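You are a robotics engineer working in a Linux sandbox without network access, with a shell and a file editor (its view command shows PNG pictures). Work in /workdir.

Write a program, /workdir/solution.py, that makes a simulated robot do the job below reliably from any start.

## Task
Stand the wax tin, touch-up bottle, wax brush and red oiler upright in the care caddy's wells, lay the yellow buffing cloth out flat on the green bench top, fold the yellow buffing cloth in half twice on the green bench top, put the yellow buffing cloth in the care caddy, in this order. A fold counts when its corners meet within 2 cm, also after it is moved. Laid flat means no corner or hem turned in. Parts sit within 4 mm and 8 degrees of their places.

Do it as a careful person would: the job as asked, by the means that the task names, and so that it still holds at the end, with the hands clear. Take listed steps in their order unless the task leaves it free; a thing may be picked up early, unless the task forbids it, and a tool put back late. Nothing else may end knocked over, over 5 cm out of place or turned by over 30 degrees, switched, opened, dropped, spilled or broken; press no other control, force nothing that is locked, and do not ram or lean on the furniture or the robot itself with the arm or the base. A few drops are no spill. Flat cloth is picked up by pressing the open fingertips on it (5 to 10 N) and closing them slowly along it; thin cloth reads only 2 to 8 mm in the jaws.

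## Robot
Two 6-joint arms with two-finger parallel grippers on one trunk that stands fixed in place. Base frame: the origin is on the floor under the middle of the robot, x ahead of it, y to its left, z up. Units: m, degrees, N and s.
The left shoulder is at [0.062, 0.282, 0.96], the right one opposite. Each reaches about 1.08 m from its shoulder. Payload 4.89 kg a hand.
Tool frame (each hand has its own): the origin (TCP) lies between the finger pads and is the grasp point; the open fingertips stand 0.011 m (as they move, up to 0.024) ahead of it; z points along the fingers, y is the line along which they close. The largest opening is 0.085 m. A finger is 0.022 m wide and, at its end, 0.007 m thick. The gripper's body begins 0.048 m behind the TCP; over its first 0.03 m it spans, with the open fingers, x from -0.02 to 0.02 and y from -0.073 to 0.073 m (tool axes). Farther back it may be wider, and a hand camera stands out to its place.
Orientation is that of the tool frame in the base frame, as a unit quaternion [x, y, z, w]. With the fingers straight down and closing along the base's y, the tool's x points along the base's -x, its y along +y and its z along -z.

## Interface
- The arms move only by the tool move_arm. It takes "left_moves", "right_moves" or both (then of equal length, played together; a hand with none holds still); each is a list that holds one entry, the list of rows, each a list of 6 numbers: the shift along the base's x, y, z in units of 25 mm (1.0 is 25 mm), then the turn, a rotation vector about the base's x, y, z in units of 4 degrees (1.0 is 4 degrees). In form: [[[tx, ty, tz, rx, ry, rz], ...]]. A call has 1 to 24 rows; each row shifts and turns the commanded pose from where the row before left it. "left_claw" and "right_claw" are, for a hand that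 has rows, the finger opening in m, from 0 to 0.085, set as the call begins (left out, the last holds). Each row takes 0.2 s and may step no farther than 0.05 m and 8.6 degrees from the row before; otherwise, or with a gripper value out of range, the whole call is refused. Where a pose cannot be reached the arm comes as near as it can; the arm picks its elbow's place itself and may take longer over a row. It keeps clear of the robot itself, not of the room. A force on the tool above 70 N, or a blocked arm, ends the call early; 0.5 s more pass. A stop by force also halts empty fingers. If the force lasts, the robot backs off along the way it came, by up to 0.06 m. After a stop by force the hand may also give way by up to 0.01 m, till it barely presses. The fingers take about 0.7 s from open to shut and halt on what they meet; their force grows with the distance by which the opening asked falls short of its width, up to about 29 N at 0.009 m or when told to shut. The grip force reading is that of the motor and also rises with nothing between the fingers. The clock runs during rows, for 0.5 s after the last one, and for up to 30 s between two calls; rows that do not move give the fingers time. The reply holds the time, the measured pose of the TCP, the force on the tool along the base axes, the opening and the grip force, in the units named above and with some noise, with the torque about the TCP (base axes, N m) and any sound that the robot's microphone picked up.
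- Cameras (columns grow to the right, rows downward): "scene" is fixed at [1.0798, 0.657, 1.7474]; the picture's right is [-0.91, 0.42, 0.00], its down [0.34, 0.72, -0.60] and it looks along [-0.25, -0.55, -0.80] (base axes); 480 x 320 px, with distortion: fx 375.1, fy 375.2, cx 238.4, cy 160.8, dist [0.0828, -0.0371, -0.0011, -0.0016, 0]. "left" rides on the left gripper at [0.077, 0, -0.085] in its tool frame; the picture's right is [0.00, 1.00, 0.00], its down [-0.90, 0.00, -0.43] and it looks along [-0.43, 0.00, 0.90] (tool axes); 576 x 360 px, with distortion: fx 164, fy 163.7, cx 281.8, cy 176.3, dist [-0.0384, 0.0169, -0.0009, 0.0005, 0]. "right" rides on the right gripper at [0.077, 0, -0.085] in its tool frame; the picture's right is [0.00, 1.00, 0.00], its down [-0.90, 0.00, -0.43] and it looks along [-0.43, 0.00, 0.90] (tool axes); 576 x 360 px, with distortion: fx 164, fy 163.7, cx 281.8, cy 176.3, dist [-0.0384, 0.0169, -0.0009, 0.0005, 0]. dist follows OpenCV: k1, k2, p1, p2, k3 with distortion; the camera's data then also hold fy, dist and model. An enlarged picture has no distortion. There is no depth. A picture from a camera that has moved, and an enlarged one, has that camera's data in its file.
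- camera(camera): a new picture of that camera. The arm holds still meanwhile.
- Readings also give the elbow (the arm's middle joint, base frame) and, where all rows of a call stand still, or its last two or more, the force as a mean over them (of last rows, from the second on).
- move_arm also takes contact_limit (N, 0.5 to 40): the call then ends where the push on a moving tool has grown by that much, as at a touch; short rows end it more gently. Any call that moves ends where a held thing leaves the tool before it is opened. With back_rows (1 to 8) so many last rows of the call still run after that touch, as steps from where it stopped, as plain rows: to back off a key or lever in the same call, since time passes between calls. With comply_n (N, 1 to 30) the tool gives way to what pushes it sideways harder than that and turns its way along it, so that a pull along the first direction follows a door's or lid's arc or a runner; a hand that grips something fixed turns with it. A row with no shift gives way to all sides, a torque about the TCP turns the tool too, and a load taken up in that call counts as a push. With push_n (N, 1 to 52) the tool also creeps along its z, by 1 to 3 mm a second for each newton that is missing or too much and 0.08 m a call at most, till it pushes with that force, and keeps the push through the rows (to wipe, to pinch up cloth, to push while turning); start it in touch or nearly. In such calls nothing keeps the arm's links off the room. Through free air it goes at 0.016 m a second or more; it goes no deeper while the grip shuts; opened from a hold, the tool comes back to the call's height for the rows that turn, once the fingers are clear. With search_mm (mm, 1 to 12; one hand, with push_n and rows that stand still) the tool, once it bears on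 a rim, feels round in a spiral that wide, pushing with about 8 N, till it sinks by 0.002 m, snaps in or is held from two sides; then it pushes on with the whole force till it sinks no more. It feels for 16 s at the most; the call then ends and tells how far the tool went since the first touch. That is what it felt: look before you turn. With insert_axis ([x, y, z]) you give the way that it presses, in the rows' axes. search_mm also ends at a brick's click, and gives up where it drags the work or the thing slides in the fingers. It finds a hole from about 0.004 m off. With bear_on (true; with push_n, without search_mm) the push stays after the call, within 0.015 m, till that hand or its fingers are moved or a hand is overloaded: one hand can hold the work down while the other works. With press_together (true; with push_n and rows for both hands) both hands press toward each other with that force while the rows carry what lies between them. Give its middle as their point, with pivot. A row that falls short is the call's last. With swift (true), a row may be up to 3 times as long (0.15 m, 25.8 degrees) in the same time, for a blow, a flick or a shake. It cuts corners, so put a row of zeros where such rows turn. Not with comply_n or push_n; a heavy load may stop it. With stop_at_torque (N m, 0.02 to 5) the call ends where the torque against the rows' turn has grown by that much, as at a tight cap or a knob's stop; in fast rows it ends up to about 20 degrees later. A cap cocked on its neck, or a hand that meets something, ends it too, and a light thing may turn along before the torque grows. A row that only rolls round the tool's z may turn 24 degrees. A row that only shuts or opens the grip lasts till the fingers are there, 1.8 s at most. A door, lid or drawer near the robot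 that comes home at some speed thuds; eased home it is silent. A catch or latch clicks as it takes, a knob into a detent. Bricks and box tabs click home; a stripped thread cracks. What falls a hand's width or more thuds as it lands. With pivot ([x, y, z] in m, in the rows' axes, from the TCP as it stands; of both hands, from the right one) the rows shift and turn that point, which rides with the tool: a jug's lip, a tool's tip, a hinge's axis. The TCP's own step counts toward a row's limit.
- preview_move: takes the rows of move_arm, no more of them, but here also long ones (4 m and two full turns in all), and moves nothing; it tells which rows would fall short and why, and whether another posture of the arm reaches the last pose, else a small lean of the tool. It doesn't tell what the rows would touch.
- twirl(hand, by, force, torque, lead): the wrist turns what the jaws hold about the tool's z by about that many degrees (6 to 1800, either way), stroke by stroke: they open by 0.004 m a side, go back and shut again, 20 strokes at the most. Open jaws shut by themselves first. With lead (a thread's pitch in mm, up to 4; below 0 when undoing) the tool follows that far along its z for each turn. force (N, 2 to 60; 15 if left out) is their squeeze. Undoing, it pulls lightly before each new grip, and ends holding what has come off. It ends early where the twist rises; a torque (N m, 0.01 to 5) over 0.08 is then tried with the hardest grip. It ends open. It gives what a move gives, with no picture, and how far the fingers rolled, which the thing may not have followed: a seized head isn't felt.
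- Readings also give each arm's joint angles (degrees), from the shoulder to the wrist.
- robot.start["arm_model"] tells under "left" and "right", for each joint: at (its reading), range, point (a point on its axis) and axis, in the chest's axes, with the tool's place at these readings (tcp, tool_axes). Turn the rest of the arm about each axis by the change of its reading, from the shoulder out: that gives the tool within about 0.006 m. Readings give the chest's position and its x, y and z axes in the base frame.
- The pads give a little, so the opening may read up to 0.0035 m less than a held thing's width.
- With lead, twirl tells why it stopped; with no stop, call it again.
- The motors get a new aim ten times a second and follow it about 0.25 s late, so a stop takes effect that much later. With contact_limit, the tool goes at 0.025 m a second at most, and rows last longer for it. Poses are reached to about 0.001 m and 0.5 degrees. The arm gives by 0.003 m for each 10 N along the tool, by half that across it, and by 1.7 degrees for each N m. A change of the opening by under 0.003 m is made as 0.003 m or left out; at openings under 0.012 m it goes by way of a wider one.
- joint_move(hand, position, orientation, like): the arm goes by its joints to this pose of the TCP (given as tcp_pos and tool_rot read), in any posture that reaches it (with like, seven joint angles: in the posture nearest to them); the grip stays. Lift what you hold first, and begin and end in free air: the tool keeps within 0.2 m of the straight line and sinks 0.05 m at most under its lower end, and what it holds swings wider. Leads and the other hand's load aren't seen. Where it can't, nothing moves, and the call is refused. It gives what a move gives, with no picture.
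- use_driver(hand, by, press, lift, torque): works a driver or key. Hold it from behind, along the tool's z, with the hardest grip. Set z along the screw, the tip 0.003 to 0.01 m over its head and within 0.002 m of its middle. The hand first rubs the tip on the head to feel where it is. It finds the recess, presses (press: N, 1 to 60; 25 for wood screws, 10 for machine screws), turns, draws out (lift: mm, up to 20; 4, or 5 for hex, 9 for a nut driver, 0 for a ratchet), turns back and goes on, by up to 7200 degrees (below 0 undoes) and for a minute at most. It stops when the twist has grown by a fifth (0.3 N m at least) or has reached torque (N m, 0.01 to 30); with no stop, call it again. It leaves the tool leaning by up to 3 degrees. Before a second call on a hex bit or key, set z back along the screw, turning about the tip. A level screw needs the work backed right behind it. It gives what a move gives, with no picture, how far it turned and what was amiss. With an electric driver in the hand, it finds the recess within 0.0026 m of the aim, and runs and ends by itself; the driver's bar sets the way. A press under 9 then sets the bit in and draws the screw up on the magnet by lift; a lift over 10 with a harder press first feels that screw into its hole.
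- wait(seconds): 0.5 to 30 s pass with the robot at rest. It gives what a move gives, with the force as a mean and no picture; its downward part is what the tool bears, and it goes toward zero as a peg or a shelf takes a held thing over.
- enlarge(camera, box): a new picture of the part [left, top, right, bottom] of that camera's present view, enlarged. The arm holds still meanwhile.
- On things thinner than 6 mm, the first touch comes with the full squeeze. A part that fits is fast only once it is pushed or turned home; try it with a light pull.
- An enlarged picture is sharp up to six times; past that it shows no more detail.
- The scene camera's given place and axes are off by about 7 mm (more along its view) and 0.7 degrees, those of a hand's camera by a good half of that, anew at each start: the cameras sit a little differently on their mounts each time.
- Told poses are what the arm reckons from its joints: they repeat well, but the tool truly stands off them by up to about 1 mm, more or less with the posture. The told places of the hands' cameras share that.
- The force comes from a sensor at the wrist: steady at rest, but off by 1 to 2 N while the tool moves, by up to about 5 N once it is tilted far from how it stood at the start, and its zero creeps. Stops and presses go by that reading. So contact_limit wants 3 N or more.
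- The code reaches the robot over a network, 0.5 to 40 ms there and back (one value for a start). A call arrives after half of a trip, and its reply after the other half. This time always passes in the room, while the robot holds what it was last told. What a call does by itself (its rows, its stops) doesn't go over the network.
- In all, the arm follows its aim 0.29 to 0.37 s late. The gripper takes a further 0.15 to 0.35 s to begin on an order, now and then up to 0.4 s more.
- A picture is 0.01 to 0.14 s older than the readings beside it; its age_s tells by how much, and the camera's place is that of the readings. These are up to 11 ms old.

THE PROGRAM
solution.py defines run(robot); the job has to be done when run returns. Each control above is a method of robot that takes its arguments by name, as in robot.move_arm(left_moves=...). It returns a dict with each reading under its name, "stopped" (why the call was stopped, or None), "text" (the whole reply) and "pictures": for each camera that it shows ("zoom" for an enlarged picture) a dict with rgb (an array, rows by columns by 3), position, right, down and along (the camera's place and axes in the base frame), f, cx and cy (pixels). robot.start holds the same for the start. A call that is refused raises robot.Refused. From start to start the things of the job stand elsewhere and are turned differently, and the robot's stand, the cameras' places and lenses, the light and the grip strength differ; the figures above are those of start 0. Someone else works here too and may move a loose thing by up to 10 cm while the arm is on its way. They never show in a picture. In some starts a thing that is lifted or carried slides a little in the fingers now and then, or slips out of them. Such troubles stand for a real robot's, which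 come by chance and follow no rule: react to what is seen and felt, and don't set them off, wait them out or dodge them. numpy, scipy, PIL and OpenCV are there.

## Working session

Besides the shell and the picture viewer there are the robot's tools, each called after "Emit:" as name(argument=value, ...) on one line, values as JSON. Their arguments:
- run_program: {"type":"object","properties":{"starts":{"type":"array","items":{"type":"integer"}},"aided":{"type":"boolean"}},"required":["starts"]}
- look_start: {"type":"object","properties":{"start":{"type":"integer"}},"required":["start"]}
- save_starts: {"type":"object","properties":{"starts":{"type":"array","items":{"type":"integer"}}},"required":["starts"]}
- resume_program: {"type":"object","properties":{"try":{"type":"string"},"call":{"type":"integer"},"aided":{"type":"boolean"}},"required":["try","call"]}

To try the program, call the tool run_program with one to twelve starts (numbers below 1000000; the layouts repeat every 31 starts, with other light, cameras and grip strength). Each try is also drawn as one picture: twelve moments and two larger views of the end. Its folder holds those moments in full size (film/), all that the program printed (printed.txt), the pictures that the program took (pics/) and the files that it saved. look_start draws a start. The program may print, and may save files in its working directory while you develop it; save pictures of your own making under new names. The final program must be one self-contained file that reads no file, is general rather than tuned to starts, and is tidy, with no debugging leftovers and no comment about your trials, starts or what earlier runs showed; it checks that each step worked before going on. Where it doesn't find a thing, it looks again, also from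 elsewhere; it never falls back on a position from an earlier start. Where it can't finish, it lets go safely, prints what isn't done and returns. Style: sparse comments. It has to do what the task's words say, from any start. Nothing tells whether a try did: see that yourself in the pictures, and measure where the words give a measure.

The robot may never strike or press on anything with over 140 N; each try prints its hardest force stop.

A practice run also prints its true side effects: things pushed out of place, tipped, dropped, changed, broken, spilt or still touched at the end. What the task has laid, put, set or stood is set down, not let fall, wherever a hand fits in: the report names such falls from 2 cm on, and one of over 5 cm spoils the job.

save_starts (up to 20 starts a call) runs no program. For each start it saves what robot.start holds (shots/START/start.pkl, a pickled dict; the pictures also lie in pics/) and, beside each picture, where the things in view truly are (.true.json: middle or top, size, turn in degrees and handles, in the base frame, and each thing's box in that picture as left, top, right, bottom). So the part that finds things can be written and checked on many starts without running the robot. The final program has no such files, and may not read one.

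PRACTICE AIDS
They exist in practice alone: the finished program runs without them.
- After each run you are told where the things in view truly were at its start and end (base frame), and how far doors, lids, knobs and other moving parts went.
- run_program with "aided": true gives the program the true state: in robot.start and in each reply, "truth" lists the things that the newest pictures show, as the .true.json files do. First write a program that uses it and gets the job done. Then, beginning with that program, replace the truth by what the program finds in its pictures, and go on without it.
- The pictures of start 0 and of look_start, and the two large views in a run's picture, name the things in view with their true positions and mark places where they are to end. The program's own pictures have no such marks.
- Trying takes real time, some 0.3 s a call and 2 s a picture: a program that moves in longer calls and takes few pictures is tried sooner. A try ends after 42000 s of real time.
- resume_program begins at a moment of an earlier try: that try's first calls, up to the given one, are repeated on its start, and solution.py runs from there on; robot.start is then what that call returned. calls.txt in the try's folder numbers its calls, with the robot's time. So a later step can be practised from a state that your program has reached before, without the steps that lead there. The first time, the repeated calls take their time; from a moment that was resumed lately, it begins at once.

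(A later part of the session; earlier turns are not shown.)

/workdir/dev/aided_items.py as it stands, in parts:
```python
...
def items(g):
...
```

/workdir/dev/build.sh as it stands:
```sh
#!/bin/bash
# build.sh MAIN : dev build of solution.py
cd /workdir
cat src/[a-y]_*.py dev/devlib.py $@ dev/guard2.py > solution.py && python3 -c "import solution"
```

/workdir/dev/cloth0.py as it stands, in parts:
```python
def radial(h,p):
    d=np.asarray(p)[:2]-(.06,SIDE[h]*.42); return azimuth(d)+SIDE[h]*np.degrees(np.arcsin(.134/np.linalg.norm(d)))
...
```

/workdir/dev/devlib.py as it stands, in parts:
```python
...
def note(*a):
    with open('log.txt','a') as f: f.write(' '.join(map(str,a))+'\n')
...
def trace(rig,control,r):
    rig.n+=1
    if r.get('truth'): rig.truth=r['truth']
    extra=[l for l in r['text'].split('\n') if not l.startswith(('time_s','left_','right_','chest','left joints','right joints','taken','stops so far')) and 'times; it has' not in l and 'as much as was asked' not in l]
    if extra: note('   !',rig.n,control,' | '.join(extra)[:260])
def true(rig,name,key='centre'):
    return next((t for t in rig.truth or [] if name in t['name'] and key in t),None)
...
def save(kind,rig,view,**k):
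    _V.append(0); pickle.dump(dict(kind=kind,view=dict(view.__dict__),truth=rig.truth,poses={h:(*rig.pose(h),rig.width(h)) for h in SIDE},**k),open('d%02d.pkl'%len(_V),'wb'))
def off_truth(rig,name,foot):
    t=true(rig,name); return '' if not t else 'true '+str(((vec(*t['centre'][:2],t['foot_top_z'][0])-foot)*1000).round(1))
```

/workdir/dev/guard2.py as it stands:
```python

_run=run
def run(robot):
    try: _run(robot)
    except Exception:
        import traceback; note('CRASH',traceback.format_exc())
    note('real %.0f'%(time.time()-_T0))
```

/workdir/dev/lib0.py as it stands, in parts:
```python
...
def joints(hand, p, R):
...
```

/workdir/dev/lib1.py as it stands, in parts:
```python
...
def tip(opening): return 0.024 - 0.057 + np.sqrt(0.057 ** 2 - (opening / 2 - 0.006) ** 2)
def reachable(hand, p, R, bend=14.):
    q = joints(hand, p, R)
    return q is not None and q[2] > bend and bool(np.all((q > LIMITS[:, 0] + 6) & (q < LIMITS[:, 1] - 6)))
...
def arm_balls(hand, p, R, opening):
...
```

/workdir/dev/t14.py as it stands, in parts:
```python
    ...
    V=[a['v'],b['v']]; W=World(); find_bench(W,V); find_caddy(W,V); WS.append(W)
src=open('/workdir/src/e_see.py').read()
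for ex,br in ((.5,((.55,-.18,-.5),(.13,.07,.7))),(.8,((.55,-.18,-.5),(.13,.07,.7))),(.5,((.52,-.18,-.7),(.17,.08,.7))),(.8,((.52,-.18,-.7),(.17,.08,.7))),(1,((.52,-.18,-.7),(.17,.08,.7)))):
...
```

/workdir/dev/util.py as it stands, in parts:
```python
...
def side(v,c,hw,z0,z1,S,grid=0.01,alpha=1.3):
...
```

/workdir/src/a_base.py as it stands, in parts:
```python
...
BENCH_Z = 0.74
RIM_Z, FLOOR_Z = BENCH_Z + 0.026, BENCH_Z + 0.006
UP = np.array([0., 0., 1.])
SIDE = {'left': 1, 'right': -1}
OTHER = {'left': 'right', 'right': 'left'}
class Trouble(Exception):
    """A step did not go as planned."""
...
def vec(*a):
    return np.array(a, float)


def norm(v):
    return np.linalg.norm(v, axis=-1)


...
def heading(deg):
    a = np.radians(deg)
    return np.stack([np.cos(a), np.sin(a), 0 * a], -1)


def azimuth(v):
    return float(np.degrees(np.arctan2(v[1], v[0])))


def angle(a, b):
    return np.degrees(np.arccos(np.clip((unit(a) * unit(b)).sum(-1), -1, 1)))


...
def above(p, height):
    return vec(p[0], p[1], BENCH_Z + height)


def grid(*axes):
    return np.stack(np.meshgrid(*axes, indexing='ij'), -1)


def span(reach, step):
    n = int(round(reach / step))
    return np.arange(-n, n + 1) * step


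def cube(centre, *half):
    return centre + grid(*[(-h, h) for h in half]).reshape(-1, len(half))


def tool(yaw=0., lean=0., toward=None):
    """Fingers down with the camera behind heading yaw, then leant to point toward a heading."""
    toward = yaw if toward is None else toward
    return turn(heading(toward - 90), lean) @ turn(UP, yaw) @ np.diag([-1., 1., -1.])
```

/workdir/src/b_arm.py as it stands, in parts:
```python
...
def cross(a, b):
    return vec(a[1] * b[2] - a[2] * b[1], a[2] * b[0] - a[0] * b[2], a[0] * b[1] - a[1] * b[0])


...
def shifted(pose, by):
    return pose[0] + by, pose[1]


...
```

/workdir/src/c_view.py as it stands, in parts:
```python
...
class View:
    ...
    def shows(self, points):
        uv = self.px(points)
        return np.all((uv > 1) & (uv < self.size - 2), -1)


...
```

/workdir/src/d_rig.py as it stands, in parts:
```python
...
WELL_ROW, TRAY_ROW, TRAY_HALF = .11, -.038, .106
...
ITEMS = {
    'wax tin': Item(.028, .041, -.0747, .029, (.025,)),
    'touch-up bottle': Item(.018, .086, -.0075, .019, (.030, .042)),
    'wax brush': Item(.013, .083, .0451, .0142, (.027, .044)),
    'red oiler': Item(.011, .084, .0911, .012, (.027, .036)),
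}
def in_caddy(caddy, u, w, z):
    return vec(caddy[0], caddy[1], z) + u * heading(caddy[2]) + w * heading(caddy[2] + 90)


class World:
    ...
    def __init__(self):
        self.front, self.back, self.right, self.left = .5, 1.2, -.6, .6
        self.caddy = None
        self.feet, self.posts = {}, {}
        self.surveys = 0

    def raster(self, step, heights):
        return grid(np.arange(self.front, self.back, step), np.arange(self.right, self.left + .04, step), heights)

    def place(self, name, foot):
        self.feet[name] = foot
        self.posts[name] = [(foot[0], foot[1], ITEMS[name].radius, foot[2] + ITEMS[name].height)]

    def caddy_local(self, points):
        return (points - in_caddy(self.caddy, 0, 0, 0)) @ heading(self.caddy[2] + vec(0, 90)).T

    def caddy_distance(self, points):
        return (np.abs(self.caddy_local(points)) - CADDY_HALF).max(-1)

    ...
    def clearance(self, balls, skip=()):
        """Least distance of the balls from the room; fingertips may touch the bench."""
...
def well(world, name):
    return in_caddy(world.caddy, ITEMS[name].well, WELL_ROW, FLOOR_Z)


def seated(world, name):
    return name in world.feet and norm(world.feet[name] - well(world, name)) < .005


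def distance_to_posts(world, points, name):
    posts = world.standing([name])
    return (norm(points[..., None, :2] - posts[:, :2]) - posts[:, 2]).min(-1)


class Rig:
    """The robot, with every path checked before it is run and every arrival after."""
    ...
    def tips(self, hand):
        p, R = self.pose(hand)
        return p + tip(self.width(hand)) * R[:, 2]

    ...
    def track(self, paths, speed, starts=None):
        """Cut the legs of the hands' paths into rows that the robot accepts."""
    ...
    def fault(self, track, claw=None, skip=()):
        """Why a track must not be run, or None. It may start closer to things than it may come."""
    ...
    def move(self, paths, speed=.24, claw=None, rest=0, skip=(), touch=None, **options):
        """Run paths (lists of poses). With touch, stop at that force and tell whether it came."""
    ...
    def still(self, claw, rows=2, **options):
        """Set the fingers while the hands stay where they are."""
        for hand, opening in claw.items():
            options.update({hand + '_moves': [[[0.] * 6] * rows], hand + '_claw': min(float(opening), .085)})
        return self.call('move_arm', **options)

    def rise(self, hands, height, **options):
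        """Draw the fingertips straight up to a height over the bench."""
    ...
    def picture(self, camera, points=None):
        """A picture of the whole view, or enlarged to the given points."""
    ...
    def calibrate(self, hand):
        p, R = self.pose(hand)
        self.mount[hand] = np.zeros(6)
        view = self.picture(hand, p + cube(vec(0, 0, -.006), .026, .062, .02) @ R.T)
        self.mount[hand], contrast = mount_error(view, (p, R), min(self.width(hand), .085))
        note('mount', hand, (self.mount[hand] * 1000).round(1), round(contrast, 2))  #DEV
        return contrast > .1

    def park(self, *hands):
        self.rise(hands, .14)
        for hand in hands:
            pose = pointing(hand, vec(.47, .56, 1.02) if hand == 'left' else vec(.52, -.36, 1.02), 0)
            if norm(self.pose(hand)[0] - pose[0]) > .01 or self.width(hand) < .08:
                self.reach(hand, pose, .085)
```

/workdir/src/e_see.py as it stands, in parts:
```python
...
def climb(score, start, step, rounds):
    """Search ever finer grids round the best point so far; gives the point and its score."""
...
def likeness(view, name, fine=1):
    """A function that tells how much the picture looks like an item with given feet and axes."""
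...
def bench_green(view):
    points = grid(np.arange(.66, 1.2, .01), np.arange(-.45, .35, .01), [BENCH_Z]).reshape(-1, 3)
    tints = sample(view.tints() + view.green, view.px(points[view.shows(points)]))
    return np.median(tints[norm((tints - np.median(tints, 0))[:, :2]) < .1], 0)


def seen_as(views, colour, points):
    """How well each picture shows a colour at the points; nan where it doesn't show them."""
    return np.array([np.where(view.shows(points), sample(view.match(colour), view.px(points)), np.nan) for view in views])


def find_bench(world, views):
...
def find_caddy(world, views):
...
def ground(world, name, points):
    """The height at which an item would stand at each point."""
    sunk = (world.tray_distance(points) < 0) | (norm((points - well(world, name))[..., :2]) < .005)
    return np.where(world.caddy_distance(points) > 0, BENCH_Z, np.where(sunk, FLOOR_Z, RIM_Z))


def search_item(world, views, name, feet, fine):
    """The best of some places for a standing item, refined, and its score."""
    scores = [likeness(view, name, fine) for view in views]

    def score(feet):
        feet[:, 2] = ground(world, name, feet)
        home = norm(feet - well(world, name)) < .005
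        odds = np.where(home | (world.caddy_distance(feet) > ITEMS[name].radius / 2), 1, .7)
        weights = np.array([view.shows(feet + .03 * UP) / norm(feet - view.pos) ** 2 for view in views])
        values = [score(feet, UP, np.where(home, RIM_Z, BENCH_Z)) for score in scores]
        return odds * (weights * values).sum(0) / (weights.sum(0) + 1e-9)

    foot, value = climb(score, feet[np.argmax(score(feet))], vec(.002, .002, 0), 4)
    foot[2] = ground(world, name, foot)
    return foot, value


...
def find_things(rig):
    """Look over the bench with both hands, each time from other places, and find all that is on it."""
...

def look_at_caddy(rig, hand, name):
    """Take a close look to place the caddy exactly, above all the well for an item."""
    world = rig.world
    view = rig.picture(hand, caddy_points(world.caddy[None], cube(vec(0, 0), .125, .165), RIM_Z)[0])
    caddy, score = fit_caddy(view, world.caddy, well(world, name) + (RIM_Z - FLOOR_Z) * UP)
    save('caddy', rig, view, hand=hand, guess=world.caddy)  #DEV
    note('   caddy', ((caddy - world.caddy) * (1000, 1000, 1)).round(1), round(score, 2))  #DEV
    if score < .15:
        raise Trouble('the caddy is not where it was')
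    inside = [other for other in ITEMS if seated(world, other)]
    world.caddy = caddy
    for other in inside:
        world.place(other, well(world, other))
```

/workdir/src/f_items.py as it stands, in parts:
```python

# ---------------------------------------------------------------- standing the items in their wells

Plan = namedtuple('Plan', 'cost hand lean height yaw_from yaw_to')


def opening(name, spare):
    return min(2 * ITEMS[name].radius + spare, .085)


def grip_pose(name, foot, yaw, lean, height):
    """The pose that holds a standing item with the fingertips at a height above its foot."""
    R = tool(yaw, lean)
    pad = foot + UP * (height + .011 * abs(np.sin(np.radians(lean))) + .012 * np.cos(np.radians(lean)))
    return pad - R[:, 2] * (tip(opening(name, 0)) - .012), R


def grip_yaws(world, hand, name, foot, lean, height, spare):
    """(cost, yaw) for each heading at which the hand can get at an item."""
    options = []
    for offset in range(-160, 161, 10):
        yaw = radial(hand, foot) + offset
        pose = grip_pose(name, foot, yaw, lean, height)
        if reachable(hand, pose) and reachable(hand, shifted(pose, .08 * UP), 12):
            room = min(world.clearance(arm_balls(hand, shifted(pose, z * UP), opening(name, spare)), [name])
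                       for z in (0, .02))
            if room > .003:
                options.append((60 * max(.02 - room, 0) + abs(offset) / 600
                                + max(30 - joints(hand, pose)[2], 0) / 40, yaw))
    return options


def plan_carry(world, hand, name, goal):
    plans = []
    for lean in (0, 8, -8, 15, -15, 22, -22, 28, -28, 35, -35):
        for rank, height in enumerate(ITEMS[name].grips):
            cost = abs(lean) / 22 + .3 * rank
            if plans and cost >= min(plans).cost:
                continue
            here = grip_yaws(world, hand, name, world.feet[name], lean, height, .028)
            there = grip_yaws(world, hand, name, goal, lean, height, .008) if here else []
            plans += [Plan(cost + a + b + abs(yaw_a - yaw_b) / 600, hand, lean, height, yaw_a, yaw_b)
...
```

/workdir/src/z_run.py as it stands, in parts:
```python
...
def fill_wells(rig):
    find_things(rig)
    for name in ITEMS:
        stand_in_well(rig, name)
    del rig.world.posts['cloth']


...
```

```bash
cd /workdir && cp -r src dev/src_030 && python3 - <<'E'
import re
def sub(path, old, new, n=1):
    s=open(path).read(); assert s.count(old)>=1, (path, old[:60]); open(path,'w').write(s.replace(old,new,n))
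def between(path, a, b, new):
    s=open(path).read(); i=s.index(a); j=s.index(b,i) if b else len(s); open(path,'w').write(s[:i]+new+s[j:])

# ---- world
sub('src/d_rig.py', "        self.feet, self.posts = {}, {}\n        self.surveys", "        self.feet, self.axes, self.posts = {}, {}, {}\n        self.surveys")
between('src/d_rig.py', "    def place(self", "    def caddy_local", '''    def place(self, name, foot, axis=UP):
        radius, height = ITEMS[name][:2]
        self.feet[name], self.axes[name] = foot, axis
        self.posts[name] = [(x, y, radius, z + radius * norm(axis[:2]))
                            for x, y, z in foot + np.linspace(0, height, 5)[:, None] * axis]

''')

# ---- seeing items
between('src/e_see.py', "def search_item(", "def look_at_caddy", '''def agreement(views, name, fine):
    """The same as likeness for several pictures, of which the nearer count more."""
    scores = [likeness(view, name, fine) for view in views]

    def score(feet, axes, floor):
        middles = feet + .03 * axes
        weights = np.array([view.shows(middles) / norm(middles - view.pos) ** 2 for view in views])
        return (weights * [score(feet, axes, floor) for score in scores]).sum(0) / (weights.sum(0) + 1e-9)

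    return score


def search_standing(world, views, name, feet, fine):
    """The best of some places for a standing item, refined: its score, foot and axis."""
    likely = agreement(views, name, fine)

    def score(feet):
        feet[:, 2] = ground(world, name, feet)
        home = norm(feet - well(world, name)) < .005
        odds = np.where(home | (world.caddy_distance(feet) > ITEMS[name].radius / 2), 1, .7)
        return odds * likely(feet, UP, np.where(home, RIM_Z, BENCH_Z))

    foot, value = climb(score, feet[np.argmax(score(feet))], vec(.002, .002, 0), 4)
    foot[2] = ground(world, name, foot)
    return value, foot, UP


def search_lying(world, views, name, guesses, fine):
    """The same for a lying item; a guess holds the x and y of its middle, its heading and its pitch."""
    radius, half = ITEMS[name].radius, ITEMS[name].height / 2
    likely = agreement(views, name, fine)

    def placed(guesses):
        pitch, middles = np.radians(guesses[:, 3:]), guesses[:, :3] * (1, 1, 0)
        axes = np.cos(pitch) * heading(guesses[:, 2]) + np.sin(pitch) * UP
        floor = ground(world, name, middles - np.sign(pitch) * half * axes)
        middles[:, 2] = floor + radius + half * abs(axes[:, 2])
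        return middles - half * axes, axes

    def score(guesses):
        return likely(*placed(guesses), 0) * (1 - abs(guesses[:, 3]) / 200)

    guess, value = climb(score, guesses[np.argmax(score(guesses))], vec(.003, .003, 6, 6), 3)
    return (value, *np.concatenate(placed(guess[None])))


def find_items(world, views):
    points = world.raster(.005, [BENCH_Z]).reshape(-1, 3)
    points = points[np.fmax.reduce(seen_as(views, 'green', points + .015 * UP)) < .4]
    world.feet, world.axes, world.posts = {}, {}, {}
    for name, colour in (('red oiler', 'red'), ('touch-up bottle', 'navy'), ('wax tin', 'brown'), ('wax brush', 'gold')):
        free = points[distance_to_posts(world, points, name) > ITEMS[name].radius - .004]
        found = search_standing(world, views, name, np.vstack([free, well(world, name)]), 1)
        note('   item', name, found[1].round(4), round(found[0], 2), off_truth(None, name, *found[1:]))  #DEV
        if found[0] < .5:
            shown = np.nan_to_num(seen_as(views, colour, free + ITEMS[name].radius * UP)).sum(0)
            guesses = [(x, y, course, 0) for x, y, _ in free[np.argsort(-shown)[:500]] for course in range(0, 360, 20)]
            lying = search_lying(world, views, name, np.array(guesses), 1)
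            note('   lying', name, lying[1].round(4), lying[2].round(2), round(lying[0], 2), off_truth(None, name, *lying[1:]))  #DEV
            found = max(found, lying, key=lambda place: place[0])
        if found[0] > .25:
            world.place(name, *found[1:])
    points = world.raster(.015, BENCH_Z + np.arange(.005, .07, .01))
    tops = np.where(np.fmin.reduce(seen_as(views, 'yellow', points)) > .3, points[..., 2], 0).max(-1)
    heap = (tops > 0) & (distance_to_posts(world, points[:, :, 0], None) > .006)
    world.posts['cloth'] = [(x, y, .01, top) for (x, y, _), top in zip(points[heap, 0], tops[heap])]


def look_over(rig):
    """Look over the bench with both hands, each time from other places, and find the caddy; gives the pictures."""
    world = rig.world
    rig.rise(SIDE, .14)
    for _ in range(3):
        world.surveys += 1
        middle = vec(.78, 0, 1.06) + .03 * heading(137 * world.surveys)
        views = []
        for offsets in ({'right': -.26, 'left': .26}, {'left': .46, 'right': 0}):
            for hand, y in offsets.items():
                rig.reach(hand, (middle + (0, y, 0), tool(0, 8)), .085)
            for hand, y in offsets.items():
                views.append(rig.picture(hand, cube(above(middle + (.1, y, 0), .02), .31, .32, 0)))
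                rig.green[hand] = views[-1].green = bench_green(views[-1])
                save('survey', rig, views[-1], hand=hand)  #DEV
        if find_bench(world, views) and find_caddy(world, views):
            return views
    raise Trouble('the bench and the caddy are not to be seen')


def look_at_item(rig, hand, name, within):
    """Take a close look to place an item exactly; it has to be where it is thought to be."""
    world, foot, axis = rig.world, rig.world.feet[name], rig.world.axes[name]
    middle = foot + axis * ITEMS[name].height / 2
    view = rig.picture(hand, cube(middle, *np.maximum(abs(middle - foot), ITEMS[name].radius) + (.02, .02, 0)))
    around = grid(span(.016, .004), span(.016, .004), [0]).reshape(-1, 3)
    if axis is UP:
        score, found, axis = search_standing(world, [view], name, foot + around, 3)
    else:
        guesses = [(x, y, azimuth(axis), 90 - angle(axis, UP)) for x, y, _ in middle + around]
        score, found, axis = search_lying(world, [view], name, np.array(guesses), 2)
    save('item', rig, view, hand=hand, name=name, guess=foot)  #DEV
    note('   look', name, ((found - foot) * 1000).round(1), round(score, 2), off_truth(rig, name, found, axis))  #DEV
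    if score < (.2 if seated(world, name) else .35) or norm(found - foot) > within:
        raise Trouble(f'the {name} is not where it was')
    world.place(name, found, axis)


''')
open('src/f_items.py','w').write('''

# ---------------------------------------------------------------- standing the items in their wells

Grip = namedtuple('Grip', 'hand lean foot')  # the lean that holds an item upright, and its foot in tool axes
Plan = namedtuple('Plan', 'cost grip height yaw_from yaw_to')
# where to feel for a well: at its middle, then on two rings, first along the camera's line of sight
PROBES = [(0, 0)] + [(.0017, a) for a in (0, 180, 60, 240, 120, 300)] + [(.0032, 180 * k + 30 * (k // 2)) for k in range(12)]


def opening(name, spare):
    return min(2 * ITEMS[name].radius + spare, .085)


def pad_pose(name, point, yaw, lean):
    """The pose that grips an item with the pads over a point and the fingertips' lowest edge level with it."""
    R = tool(yaw, lean)
    pad = point + UP * (.011 * abs(R[2, 0]) + .012 * abs(R[2, 2]))
    return pad - R[:, 2] * (tip(opening(name, 0)) - .012), R


def grip_on(hand, pose, foot, axis):
    p, R = pose
    x, _, z = axis @ R
    return Grip(hand, np.degrees(np.arctan2(-x, -z)), (foot - p) @ R)


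def grip_pose(grip, foot, yaw):
    R = tool(yaw, grip.lean)
    return foot - R @ grip.foot, R


def access_cost(world, hand, name, pose, spare):
    """How awkward it is to come down on an item with a pose; infinite if it can't be done."""
    if not (reachable(hand, pose) and reachable(hand, shifted(pose, .08 * UP), 12)):
        return np.inf
    room = min(world.clearance(arm_balls(hand, shifted(pose, z * UP), opening(name, spare)), [name]) for z in (0, .02))
    return 60 * max(.02 - room, 0) + max(30 - joints(hand, pose)[2], 0) / 40 if room > .003 else np.inf


def grip_yaws(world, name, grip, foot, spare):
    """(cost, yaw) for each heading at which a grip suits an item that stands at a place."""
    middle = radial(grip.hand, foot)
    options = [(access_cost(world, grip.hand, name, grip_pose(grip, foot, middle + offset), spare) + abs(offset) / 600, middle + offset)
               for offset in range(-160, 161, 10)]
    return [option for option in options if option[0] < np.inf]


def plan_carry(world, hand, name, goal):
    best = Plan(np.inf, None, 0, 0, 0)
    for lean in (0, 8, -8, 15, -15, 22, -22, 28, -28, 35, -35):
        for rank, height in enumerate(ITEMS[name].grips):
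            cost = abs(lean) / 22 + .3 * rank
            if cost < best.cost:
                grip = grip_on(hand, pad_pose(name, height * UP, 0, lean), 0 * UP, UP)
                here = grip_yaws(world, name, grip, world.feet[name], .028)
                there = grip_yaws(world, name, grip, goal, .008) if here else []
                best = min([best] + [Plan(cost + a + b + abs(yaw_a - yaw_b) / 600, grip, height, yaw_a, yaw_b)
                                     for a, yaw_a in here for b, yaw_b in there], key=lambda plan: plan.cost)
    return best if best.grip else None


def free_spots(world, name, near, *more):
    """Places on the bench that are clear of everything and in reach of both hands, the best first."""
    spots = grid(world.front + np.arange(.05, .2, .025), np.arange(-.16, .21, .03), [BENCH_Z]).reshape(-1, 3)
    spots = np.vstack([spots, *more])
    room = np.minimum(distance_to_posts(world, spots, name), world.caddy_distance(spots))
    return spots[np.argsort(norm(spots - near) + 20 * np.maximum(ITEMS[name].radius + .055 - room, 0))]


def low_routes(world, name, start, goal):
    """Ways for an item's foot that pass between the other things and little over the caddy, the best first."""
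    radius = ITEMS[name].radius
    bends = grid(world.front + np.arange(.04, .6, .04), np.arange(world.right + .04, world.left, .04), [0]).reshape(-1, 3)
    bends = np.vstack([(start + goal) / 2, bends])
    t = np.linspace(0, 1, 17)[1:, None]
    routes = np.concatenate([start + t * (bends[:, None] - start), bends[:, None] + t * (goal - bends[:, None])], 1)
    room, beside = distance_to_posts(world, routes, name) - radius, world.caddy_distance(routes) - radius
    wanted = np.minimum(.035, .004 + .5 * np.minimum(norm((routes - start)[..., :2]), norm((routes - goal)[..., :2])))
    cost = (norm(np.diff(routes[..., :2], axis=1)) * (1 + (beside[:, 1:] < 0))).sum(1) + 10 * np.maximum(wanted - room, 0).max(1)
    routes[..., 2] = BENCH_Z + np.clip(.065 - .6 * beside, .015, .045)
    return [routes[i] for i in np.argsort(cost) if (room[i] > wanted[i] / 2).all()][:25]


def seen_grip(rig, name, grip):
    """How a held item sits in the fingers by now."""
    p, R = rig.pose(grip.hand)
    view = rig.picture(grip.hand, p + cube(vec(0, 0, .01), .035, .035, .06) @ R.T)
    likely, pad = likeness(view, name, 2), vec(0, 0, .011)

    def placed(changes):
        across, along, tilt = changes.T[:, :, None]
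        T = Rotation.from_rotvec(tilt * vec(0, 1, 0), degrees=True)
        axes = T.apply(tool(0, grip.lean)[2])
        return p + (pad + T.apply(grip.foot - pad) + across * np.cross((0, 1, 0), axes) - along * axes) @ R.T, axes @ R.T

    def score(changes):
        return likely(*placed(changes), 0) - np.minimum(norm(changes / (.1, .2, 200)), .08)

    changes = grid(span(.008, .004), np.arange(-.006, .043, .003), span(48, 8)).reshape(-1, 3)
    change, value = climb(score, changes[np.argmax(score(changes))], vec(.0015, .001, 3), 2)
    foot, axis = np.concatenate(placed(change[None]))
    save('held', rig, view, hand=grip.hand, name=name, grip=tuple(grip))  #DEV
    if norm(change * (1000, 1000, 1)) > 1.5 or value < .4: note('   held', (change * (1000, 1000, 1)).round(1), round(value, 2), 'w %.4f' % rig.width(grip.hand), off_truth(rig, name, foot, axis))  #DEV
    return grip_on(grip.hand, (p, R), foot, axis)


def check_grip(rig, name, grip, width):
    if abs(rig.width(grip.hand) - width) > .002 or norm(seen_grip(rig, name, grip).foot - grip.foot) > .006:
        raise Trouble(f'the {name} has slid in the fingers')


def close_on(rig, hand, name):
    rig.still({hand: 0})
    if not -.006 < rig.width(hand) - opening(name, 0) < .003:
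        raise Trouble(f'the {name} is not in the hand')


def take(rig, name, plan):
    hand = plan.grip.hand

    def pose(height=plan.height):
        return shifted(grip_pose(plan.grip, rig.world.feet[name], plan.yaw_from), (height - plan.height) * UP)

    rig.park(OTHER[hand])
    rig.rise([hand], .12)
    rig.move({hand: [pose(.115)]}, claw={hand: opening(name, .028)})
    look_at_item(rig, hand, name, .012)
    rig.move({hand: [pose(ITEMS[name].height + .008)]}, skip=[name])
    if rig.move({hand: [pose()]}, skip=[name], touch=5):
        raise Trouble(f'the fingers met something over the {name}')
    look_at_item(rig, hand, name, .008)
    rig.move({hand: [pose()]}, skip=[name])
    close_on(rig, hand, name)


def bring(rig, name, plan, goal):
    """Carry the held item to over a goal, low between the other things or else over them, and watch it on the way."""
    hand, start, width = plan.grip.hand, rig.world.feet[name], rig.width(plan.grip.hand)
    high = [above(start + t * (goal - start), .1) for t in np.linspace(0, 1, 9)] + [above(goal, .045)]
    for route in low_routes(rig.world, name, start, goal) + [high]:
        feet = [above(start, route[0][2] - BENCH_Z), *route]
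        way = np.r_[0, np.cumsum(norm(np.diff(feet, axis=0)[:, :2]))]
        turned = np.clip((way / (way[-1] + 1e-6) - .1) / .7, 0, 1)
        path = [grip_pose(plan.grip, foot, plan.yaw_from + t * (plan.yaw_to - plan.yaw_from)) for foot, t in zip(feet, turned)]
        if not rig.fault(rig.track({hand: path}, .12), skip=[name]):
            break
    else:
        raise Trouble(f'there is no way to carry the {name}')
    stages = (way[-1] - way) // .07
    for stage in np.unique(stages)[::-1]:
        rig.move({hand: [path[i] for i in np.flatnonzero(stages == stage)]}, .12, skip=[name])
        check_grip(rig, name, plan.grip, width)


def release(rig, name, hand, foot):
    rig.still({hand: opening(name, .01)})
    rig.world.place(name, foot)
    rig.rise([hand], .12, skip=[name])


def set_down(rig, name, grip, spot, yaw):
    rig.move({grip.hand: [grip_pose(grip, spot - .008 * UP, yaw)]}, .02, skip=[name], touch=3)
    release(rig, name, grip.hand, spot)


def insert(rig, name, plan):
    """Lower the held item into its well; if it lands on the rim, lift it and try a little to the side."""
    hand, world = plan.grip.hand, rig.world
    for _ in range(3):
        aim = well(world, name)
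        bring(rig, name, plan, aim)
        look_at_caddy(rig, hand, name)
        world.place(name, aim)
        plan = plan._replace(yaw_from=plan.yaw_to)
        if norm(well(world, name) - aim) < .008:
            break
    else:
        raise Trouble('the caddy does not stay put')
    width = rig.width(hand)
    for reach, course in PROBES:
        seat = grip_pose(plan.grip, well(world, name) + reach * heading(plan.yaw_to + course), plan.yaw_to)
        rig.move({hand: [shifted(seat, .025 * UP)]}, .08, skip=[name, 'caddy'])
        rig.move({hand: [shifted(seat, -.003 * UP)]}, .015, skip=[name, 'caddy'], touch=4)
        high = rig.pose(hand)[0][2] - seat[0][2]
        note('   down', name, (reach, course), round(1000 * high, 1))  #DEV
        if high < .004:
            break
        rig.move({hand: [shifted(rig.pose(hand), (.025 - high) * UP)]}, .05, skip=[name, 'caddy'])
        check_grip(rig, name, plan.grip, width)
    else:
        raise Trouble(f'the {name} does not go into its well')
    release(rig, name, hand, well(world, name))
    look_at_caddy(rig, hand, name)
    look_at_item(rig, hand, name, .005)


def put_back(rig, name, grip):
    """After a mishap: stand a held item on the bench and draw the hand back."""
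    hand, world = grip.hand, rig.world
    for _ in range(4):
        if not .002 < rig.width(hand) < opening(name, .003):
            break
        with suppress(Trouble):
            grip = seen_grip(rig, name, grip)
            p, R = rig.pose(hand)
            foot, yaw = p + R @ grip.foot, rig.yaw(hand)
            world.place(name, foot)
            for spot in free_spots(world, name, foot, above(foot, 0))[:15]:
                yaws = [(cost + abs(other - yaw) / 100, other) for cost, other in grip_yaws(world, name, grip, spot, .008)]
                if yaws:
                    bring(rig, name, Plan(0, grip, 0, yaw, min(yaws)[1]), spot)
                    return set_down(rig, name, grip, spot, min(yaws)[1])
    else:
        with suppress(Trouble):
            rig.move({hand: [shifted(rig.pose(hand), above(rig.tips(hand), .03) - rig.tips(hand))]}, skip=[name], touch=3)
    rig.still({hand: max(rig.width(hand), opening(name, .01))})
    rig.rise([hand], .12, skip=[name])


def lying_pose(world, name, along, flip, slant):
    """Across a lying item, some way up from its foot, the fingers slanting toward the foot."""
    foot, axis, radius = world.feet[name], world.axes[name], ITEMS[name].radius
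    return pad_pose(name, foot + along * axis - min(radius - .002, .014) * UP, azimuth(flip * axis), -flip * slant)


def plan_righting(world, name):
    """How to take a lying item, and where and at what heading to stand it."""
    ways = [(hand, (along, flip, slant)) for hand in SIDE for along in ITEMS[name].grips[::-1]
            for flip in (1, -1) for slant in (50, 40, 30, 20, 10)]
    costs = [access_cost(world, hand, name, lying_pose(world, name, *way), .016) - way[2] / 30 for hand, way in ways]
    for i in np.argsort(costs)[:np.isfinite(costs).sum()]:
        hand, way = ways[i]
        grip = grip_on(hand, lying_pose(world, name, *way), world.feet[name], world.axes[name])
        for spot in free_spots(world, name, above((world.front, world.feet[name][1]), 0))[:6]:
            yaws = grip_yaws(world, name, grip, spot, .008)
            if yaws:
                yield hand, way, spot, min(yaws)[1]
                break


def stand_up(rig, name):
    """Take a lying item across its body, turn it upright and stand it on the bench."""
    world = rig.world
    rig.park(*SIDE)
    for hand, way, spot, yaw in plan_righting(world, name):
        pose = lying_pose(world, name, *way)
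        grip = grip_on(hand, pose, world.feet[name], world.axes[name])
        path = [shifted(pose, .11 * UP)] + [grip_pose(grip, above(spot, height), yaw) for height in (.1, .025)]
        if not rig.fault(rig.track({hand: path}, .12, {hand: pose}), skip=[name]):
            break
    else:
        raise Trouble(f'neither hand can stand the {name} up')
    note('RIGHTING', name, hand, way, spot.round(2), round(grip.lean), round(yaw))  #DEV
    rig.reach(hand, shifted(pose, .09 * UP), opening(name, .016))
    look_at_item(rig, hand, name, .02)
    pose = lying_pose(world, name, *way)
    rig.move({hand: [shifted(pose, z * UP) for z in (.08, 2 * ITEMS[name].radius + .005)]}, .1, skip=[name])
    rig.move({hand: [pose]}, skip=[name], touch=4)
    grip = grip_on(hand, rig.pose(hand), world.feet[name], world.axes[name])
    try:
        close_on(rig, hand, name)
        rig.move({hand: path[:2]}, .12, skip=[name])
        grip = seen_grip(rig, name, grip)
        rig.move({hand: [grip_pose(grip, above(spot, .02), yaw)]}, .1, skip=[name])
        set_down(rig, name, grip, spot, yaw)
    except Trouble:
        put_back(rig, name, grip)
        raise


def stand_in_well(rig, name):
    world = rig.world
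    for _ in range(12):
        if seated(world, name):
            return
        plan = None
        try:
            if name not in world.feet:
                raise Trouble(f'the {name} is not to be seen')
            if world.axes[name] is not UP:
                stand_up(rig, name)
                continue
            plan = plan_carry(world, 'right', name, well(world, name))
            note('ITEM', name, rig.n, plan and np.round([plan.grip.lean, *plan[2:]], 3).tolist())  #DEV
            if plan:
                take(rig, name, plan)
                insert(rig, name, plan)
                continue
            spot = free_spots(world, name, world.feet[name])[0]
            plan = plan_carry(world, 'left', name, spot)
            if not plan:
                raise Trouble(f'neither hand can get at the {name}')
            take(rig, name, plan)
            bring(rig, name, plan, spot)
            set_down(rig, name, plan.grip, spot, plan.yaw_to)
        except Trouble as trouble:
            note('TROUBLE', trouble)  #DEV
            if plan:
                put_back(rig, name, plan.grip)
            find_items(world, look_over(rig))
    if not seated(world, name):
        raise Trouble(f'the {name} is not in its well')
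''')
sub('src/z_run.py','    find_things(rig)\n','    find_items(rig.world, look_over(rig))\n')
between('dev/devlib.py','def off_truth',None,'''_RIG=[None]
def off_truth(rig,name,foot,axis=UP):
    t=true(_RIG[0],name) if _RIG[0] else None
    return '' if not t else 'true %s tilt %d/%.0f'%(((vec(*t['centre'])-foot-axis*ITEMS[name].height/2)*1000).round().astype(int).tolist(),t['tilt'],angle(axis,UP))
''')
sub('dev/devlib.py',"    rig.n+=1\n","    rig.n+=1; _RIG[0]=rig\n")
E
cat dev/sm3.sh; cat dev/mk2.py | head -30; grep -n "def \|^class" dev/mock.py
```

```text
cd /workdir; h=$1; shift; for s in $@; do echo "$s $(python3 -W ignore dev/mock.py $s /workdir/dev/$h 2>&1| tail -2 | tr '\n' ' ') $(grep -E '^(TROUBLE|Trouble|[A-Za-z]*Error|<run|   fold|   tray|STOWED)' /tmp/mock/log.txt | cut -c1-130 | tr '\n' ' ')"; done 2>&1 | cut -c1-520
_rel=release
def release(rig,name,hand,foot):
    t=true(rig,name); t['centre']=[*foot[:2],0]; t['foot_top_z']=[foot[2],0]; _rel(rig,name,hand,foot)
_take=take
def take(rig,name,plan):
    m.wide=2*ITEMS[name].radius-.001; _take(rig,name,plan)
def save(*a,**k): pass
4:class Refused(Exception): pass
5:class Mock:
7:    def __init__(s,n):
13:    def reply(s,text='',stopped=None):
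19:    def move_arm(s,**k):
41:    def camera(s,camera):
53:    def enlarge(s,camera,box):
55:    def wait(s,seconds): s.t+=seconds; return s.reply()
```

```bash
cd /workdir && python3 - <<'E'
def sub(path, old, new, n=1):
    s=open(path).read(); assert s.count(old)>=1, (path, old[:60]); open(path,'w').write(s.replace(old,new,n))
sub('src/f_items.py',"    rig.still({hand: max(rig.width(hand), opening(name, .01))})\n    rig.rise([hand], .12, skip=[name])\n\n\ndef lying","    if rig.width(hand) > .002:\n        rig.still({hand: max(rig.width(hand), opening(name, .01))})\n    rig.rise([hand], .12, skip=[name])\n\n\ndef lying")
sub('src/f_items.py',"    rig.park(*SIDE)\n    for hand, way","    rig.park(*SIDE)\n    rig.still(dict.fromkeys(SIDE, opening(name, .016)))\n    for hand, way")
E
cat > dev/x13.py <<'E'

def run(robot):
    rig=Rig(robot); W=rig.world
    rng=np.random.default_rng(int(robot.start['pictures']['scene']['rgb'].sum()))
    for h in SIDE: rig.calibrate(h)
    find_items(W,look_over(rig))
    names=list(rng.choice(list(ITEMS),2,replace=False,p=[.1,.25,.25,.4]))
    for name in names:
        try:
            tray=rng.random()<.3
            goal=in_caddy(W.caddy,*rng.uniform(-.03,.03,2)+(0,TRAY_ROW),FLOOR_Z) if tray else free_spots(W,name,W.feet[name]+rng.uniform(-.1,.1,3)*(1,1,0))[0]+(.04,0,0)
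            plan=plan_carry(W,'right',name,goal) or plan_carry(W,'left',name,goal)
            take(rig,name,plan); bring(rig,name,plan,goal); h=plan.grip.hand
            for _ in range(30):
                yaw=plan.yaw_to+rng.uniform(-100,100); tilt=(68 if 'tin' in name else 38)*rng.choice([-1,1])
                g=plan.grip._replace(lean=plan.grip.lean+tilt); path=[grip_pose(plan.grip,goal+.04*UP,yaw),grip_pose(g,goal+.04*UP,yaw),grip_pose(g,goal+(ITEMS[name].radius+.003)*UP,yaw)]
                if not rig.fault(rig.track({h:path},.2),skip=[name]): break
            rig.move({h:path},skip=[name]); rig.still({h:opening(name,.025)},5); rig.rise([h],.14,skip=[name])
            note('TOPPLED',name,tray); find_items(W,look_over(rig))
        except Exception as e:
            note('no topple',name,repr(e)); put_back(rig,name,plan.grip); find_items(W,look_over(rig))
    note('BEGIN',rig.n)
    for name in ITEMS: stand_in_well(rig,name)
    note('ITEMS DONE',rig.n,rig.now['time_s'])
E
bash dev/build.sh dev/x13.py
```

```text
(no output)
```

Emit:
run_program(starts=[110,131,132], aided=true)

```text
start 110: the program ran to its end; ended at 307 s after 211 calls; force stops 0; side effects: none; picture: runs/032_start110/film.png
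truly, at the start (base frame, m): care caddy middle [0.89, -0.252, 0.753], turned -89.0 degrees; small wax tin middle [0.648, -0.071, 0.76], turned -40.0 degrees; touch-up bottle middle [0.825, -0.062, 0.783], turned -91.0 degrees; wax brush middle [0.746, -0.075, 0.782], turned -94.0 degrees; red oiler middle [0.685, 0.309, 0.782], turned -77.0 degrees; yellow buffing cloth middle [0.904, 0.139, 0.762], its own corners [[0.872, 0.147, 0.741], [0.926, 0.049, 0.741], [0.868, 0.122, 0.756], [0.864, 0.209, 0.746]], 17% lying open; green bench top top [0.92, -0.125, 0.74], turned -90.0 degrees; care caddy top [0.852, -0.252, 0.746], turned -89.0 degrees
truly, at the end (base frame, m): care caddy middle [0.89, -0.252, 0.753], turned -89.0 degrees; small wax tin middle [0.999, -0.174, 0.767], turned -43.0 degrees; touch-up bottle middle [0.999, -0.242, 0.789], turned -46.0 degrees; wax brush middle [0.669, -0.195, 0.753], turned -47.0 degrees; red oiler middle [0.685, 0.309, 0.782], turned -77.0 degrees; yellow buffing cloth middle [0.904, 0.139, 0.762], its own corners [[0.872, 0.147, 0.741], [0.926, 0.049, 0.741], [0.868, 0.122, 0.756], [0.864, 0.209, 0.746]], 17% lying open; green bench top top [0.92, -0.125, 0.74], turned -90.0 degrees; care caddy top [0.852, -0.253, 0.746], turned -89.0 degrees; model drawer middle [0.704, 0.546, 0.765], turned -93.0 degrees; bed slat middle [0.89, 0.488, 0.753], turned -90.0 degrees; bed slat middle [0.89, 0.529, 0.753], turned -90.0 degrees; bed slat middle [0.89, 0.57, 0.753], turned -90.0 degrees; slat rest middle [0.89, 0.59, 0.745], turned -90.0 degrees; bed slat middle [0.89, 0.611, 0.753], turned -90.0 degrees; bed slat middle [0.89, 0.652, 0.753], turned -90.0 degrees; model drawer middle [0.704, 0.675, 0.765], turned -88.0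 degrees

start 131: the program ran to its end; ended at 441 s after 345 calls; force stops 0; side effects: none; picture: runs/032_start131/film.png
truly, at the start (base frame, m): care caddy middle [0.902, -0.366, 0.753], turned -139.0 degrees; small wax tin middle [0.737, -0.128, 0.76], turned 108.0 degrees; touch-up bottle middle [0.808, -0.035, 0.783], turned -115.0 degrees; wax brush middle [0.718, 0.319, 0.782], turned -100.0 degrees; red oiler middle [0.718, -0.02, 0.782], turned 44.0 degrees; yellow buffing cloth middle [0.917, 0.23, 0.762], its own corners [[0.866, 0.207, 0.741], [0.964, 0.136, 0.741], [0.895, 0.173, 0.775], [0.867, 0.287, 0.741]], 17% lying open; green bench top top [0.92, -0.125, 0.74], turned -90.0 degrees; care caddy top [0.877, -0.337, 0.746], turned -139.0 degrees
truly, at the end (base frame, m): care caddy middle [0.902, -0.366, 0.753], turned -139.0 degrees; small wax tin middle [1.029, -0.398, 0.766], turned 102.0 degrees; touch-up bottle middle [0.98, -0.444, 0.789], turned -113.0 degrees; wax brush middle [0.94, -0.478, 0.788], turned -105.0 degrees; red oiler middle [0.906, -0.508, 0.788], turned -118.0 degrees; yellow buffing cloth middle [0.917, 0.23, 0.762], its own corners [[0.866, 0.207, 0.741], [0.964, 0.136, 0.741], [0.895, 0.173, 0.775], [0.867, 0.287, 0.741]], 17% lying open; green bench top top [0.92, -0.125, 0.74], turned -90.0 degrees; care caddy top [0.877, -0.337, 0.746], turned -139.0 degrees; model drawer middle [0.704, 0.546, 0.765], turned -93.0 degrees; model drawer middle [0.704, 0.675, 0.765], turned -88.0 degrees

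start 132: the program ran to its end; ended at 437 s after 354 calls; force stops 0; side effects: none; picture: runs/032_start132/film.png
truly, at the start (base frame, m): care caddy middle [0.904, -0.382, 0.753], turned -30.0 degrees; small wax tin middle [0.738, 0.075, 0.76], turned -47.0 degrees; touch-up bottle middle [0.687, -0.059, 0.783], turned -9.0 degrees; wax brush middle [0.745, 0.168, 0.782], turned 21.0 degrees; red oiler middle [0.765, 0.29, 0.782], turned -106.0 degrees; yellow buffing cloth middle [0.926, 0.154, 0.763], its own corners [[0.876, 0.126, 0.741], [0.973, 0.063, 0.741], [0.899, 0.126, 0.797], [0.869, 0.274, 0.741]], 20% lying open; green bench top top [0.92, -0.125, 0.74], turned -90.0 degrees; care caddy top [0.885, -0.415, 0.746], turned -30.0 degrees
truly, at the end (base frame, m): care caddy middle [0.904, -0.382, 0.753], turned -30.0 degrees; small wax tin middle [0.894, -0.25, 0.766], turned -38.0 degrees; touch-up bottle middle [0.95, -0.281, 0.79], turned -20.0 degrees; wax brush middle [0.984, -0.301, 0.797], turned 11.0 degrees; red oiler middle [1.038, -0.332, 0.788], turned -78.0 degrees; yellow buffing cloth middle [0.926, 0.154, 0.763], its own corners [[0.876, 0.126, 0.741], [0.973, 0.063, 0.741], [0.899, 0.126, 0.797], [0.869, 0.274, 0.741]], 20% lying open; green bench top top [0.92, -0.125, 0.74], turned -90.0 degrees; care caddy top [0.886, -0.415, 0.746], turned -30.0 degrees; model drawer middle [0.704, 0.545, 0.765], turned -93.0 degrees; model drawer middle [0.704, 0.675, 0.765], turned -88.0 degrees
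```

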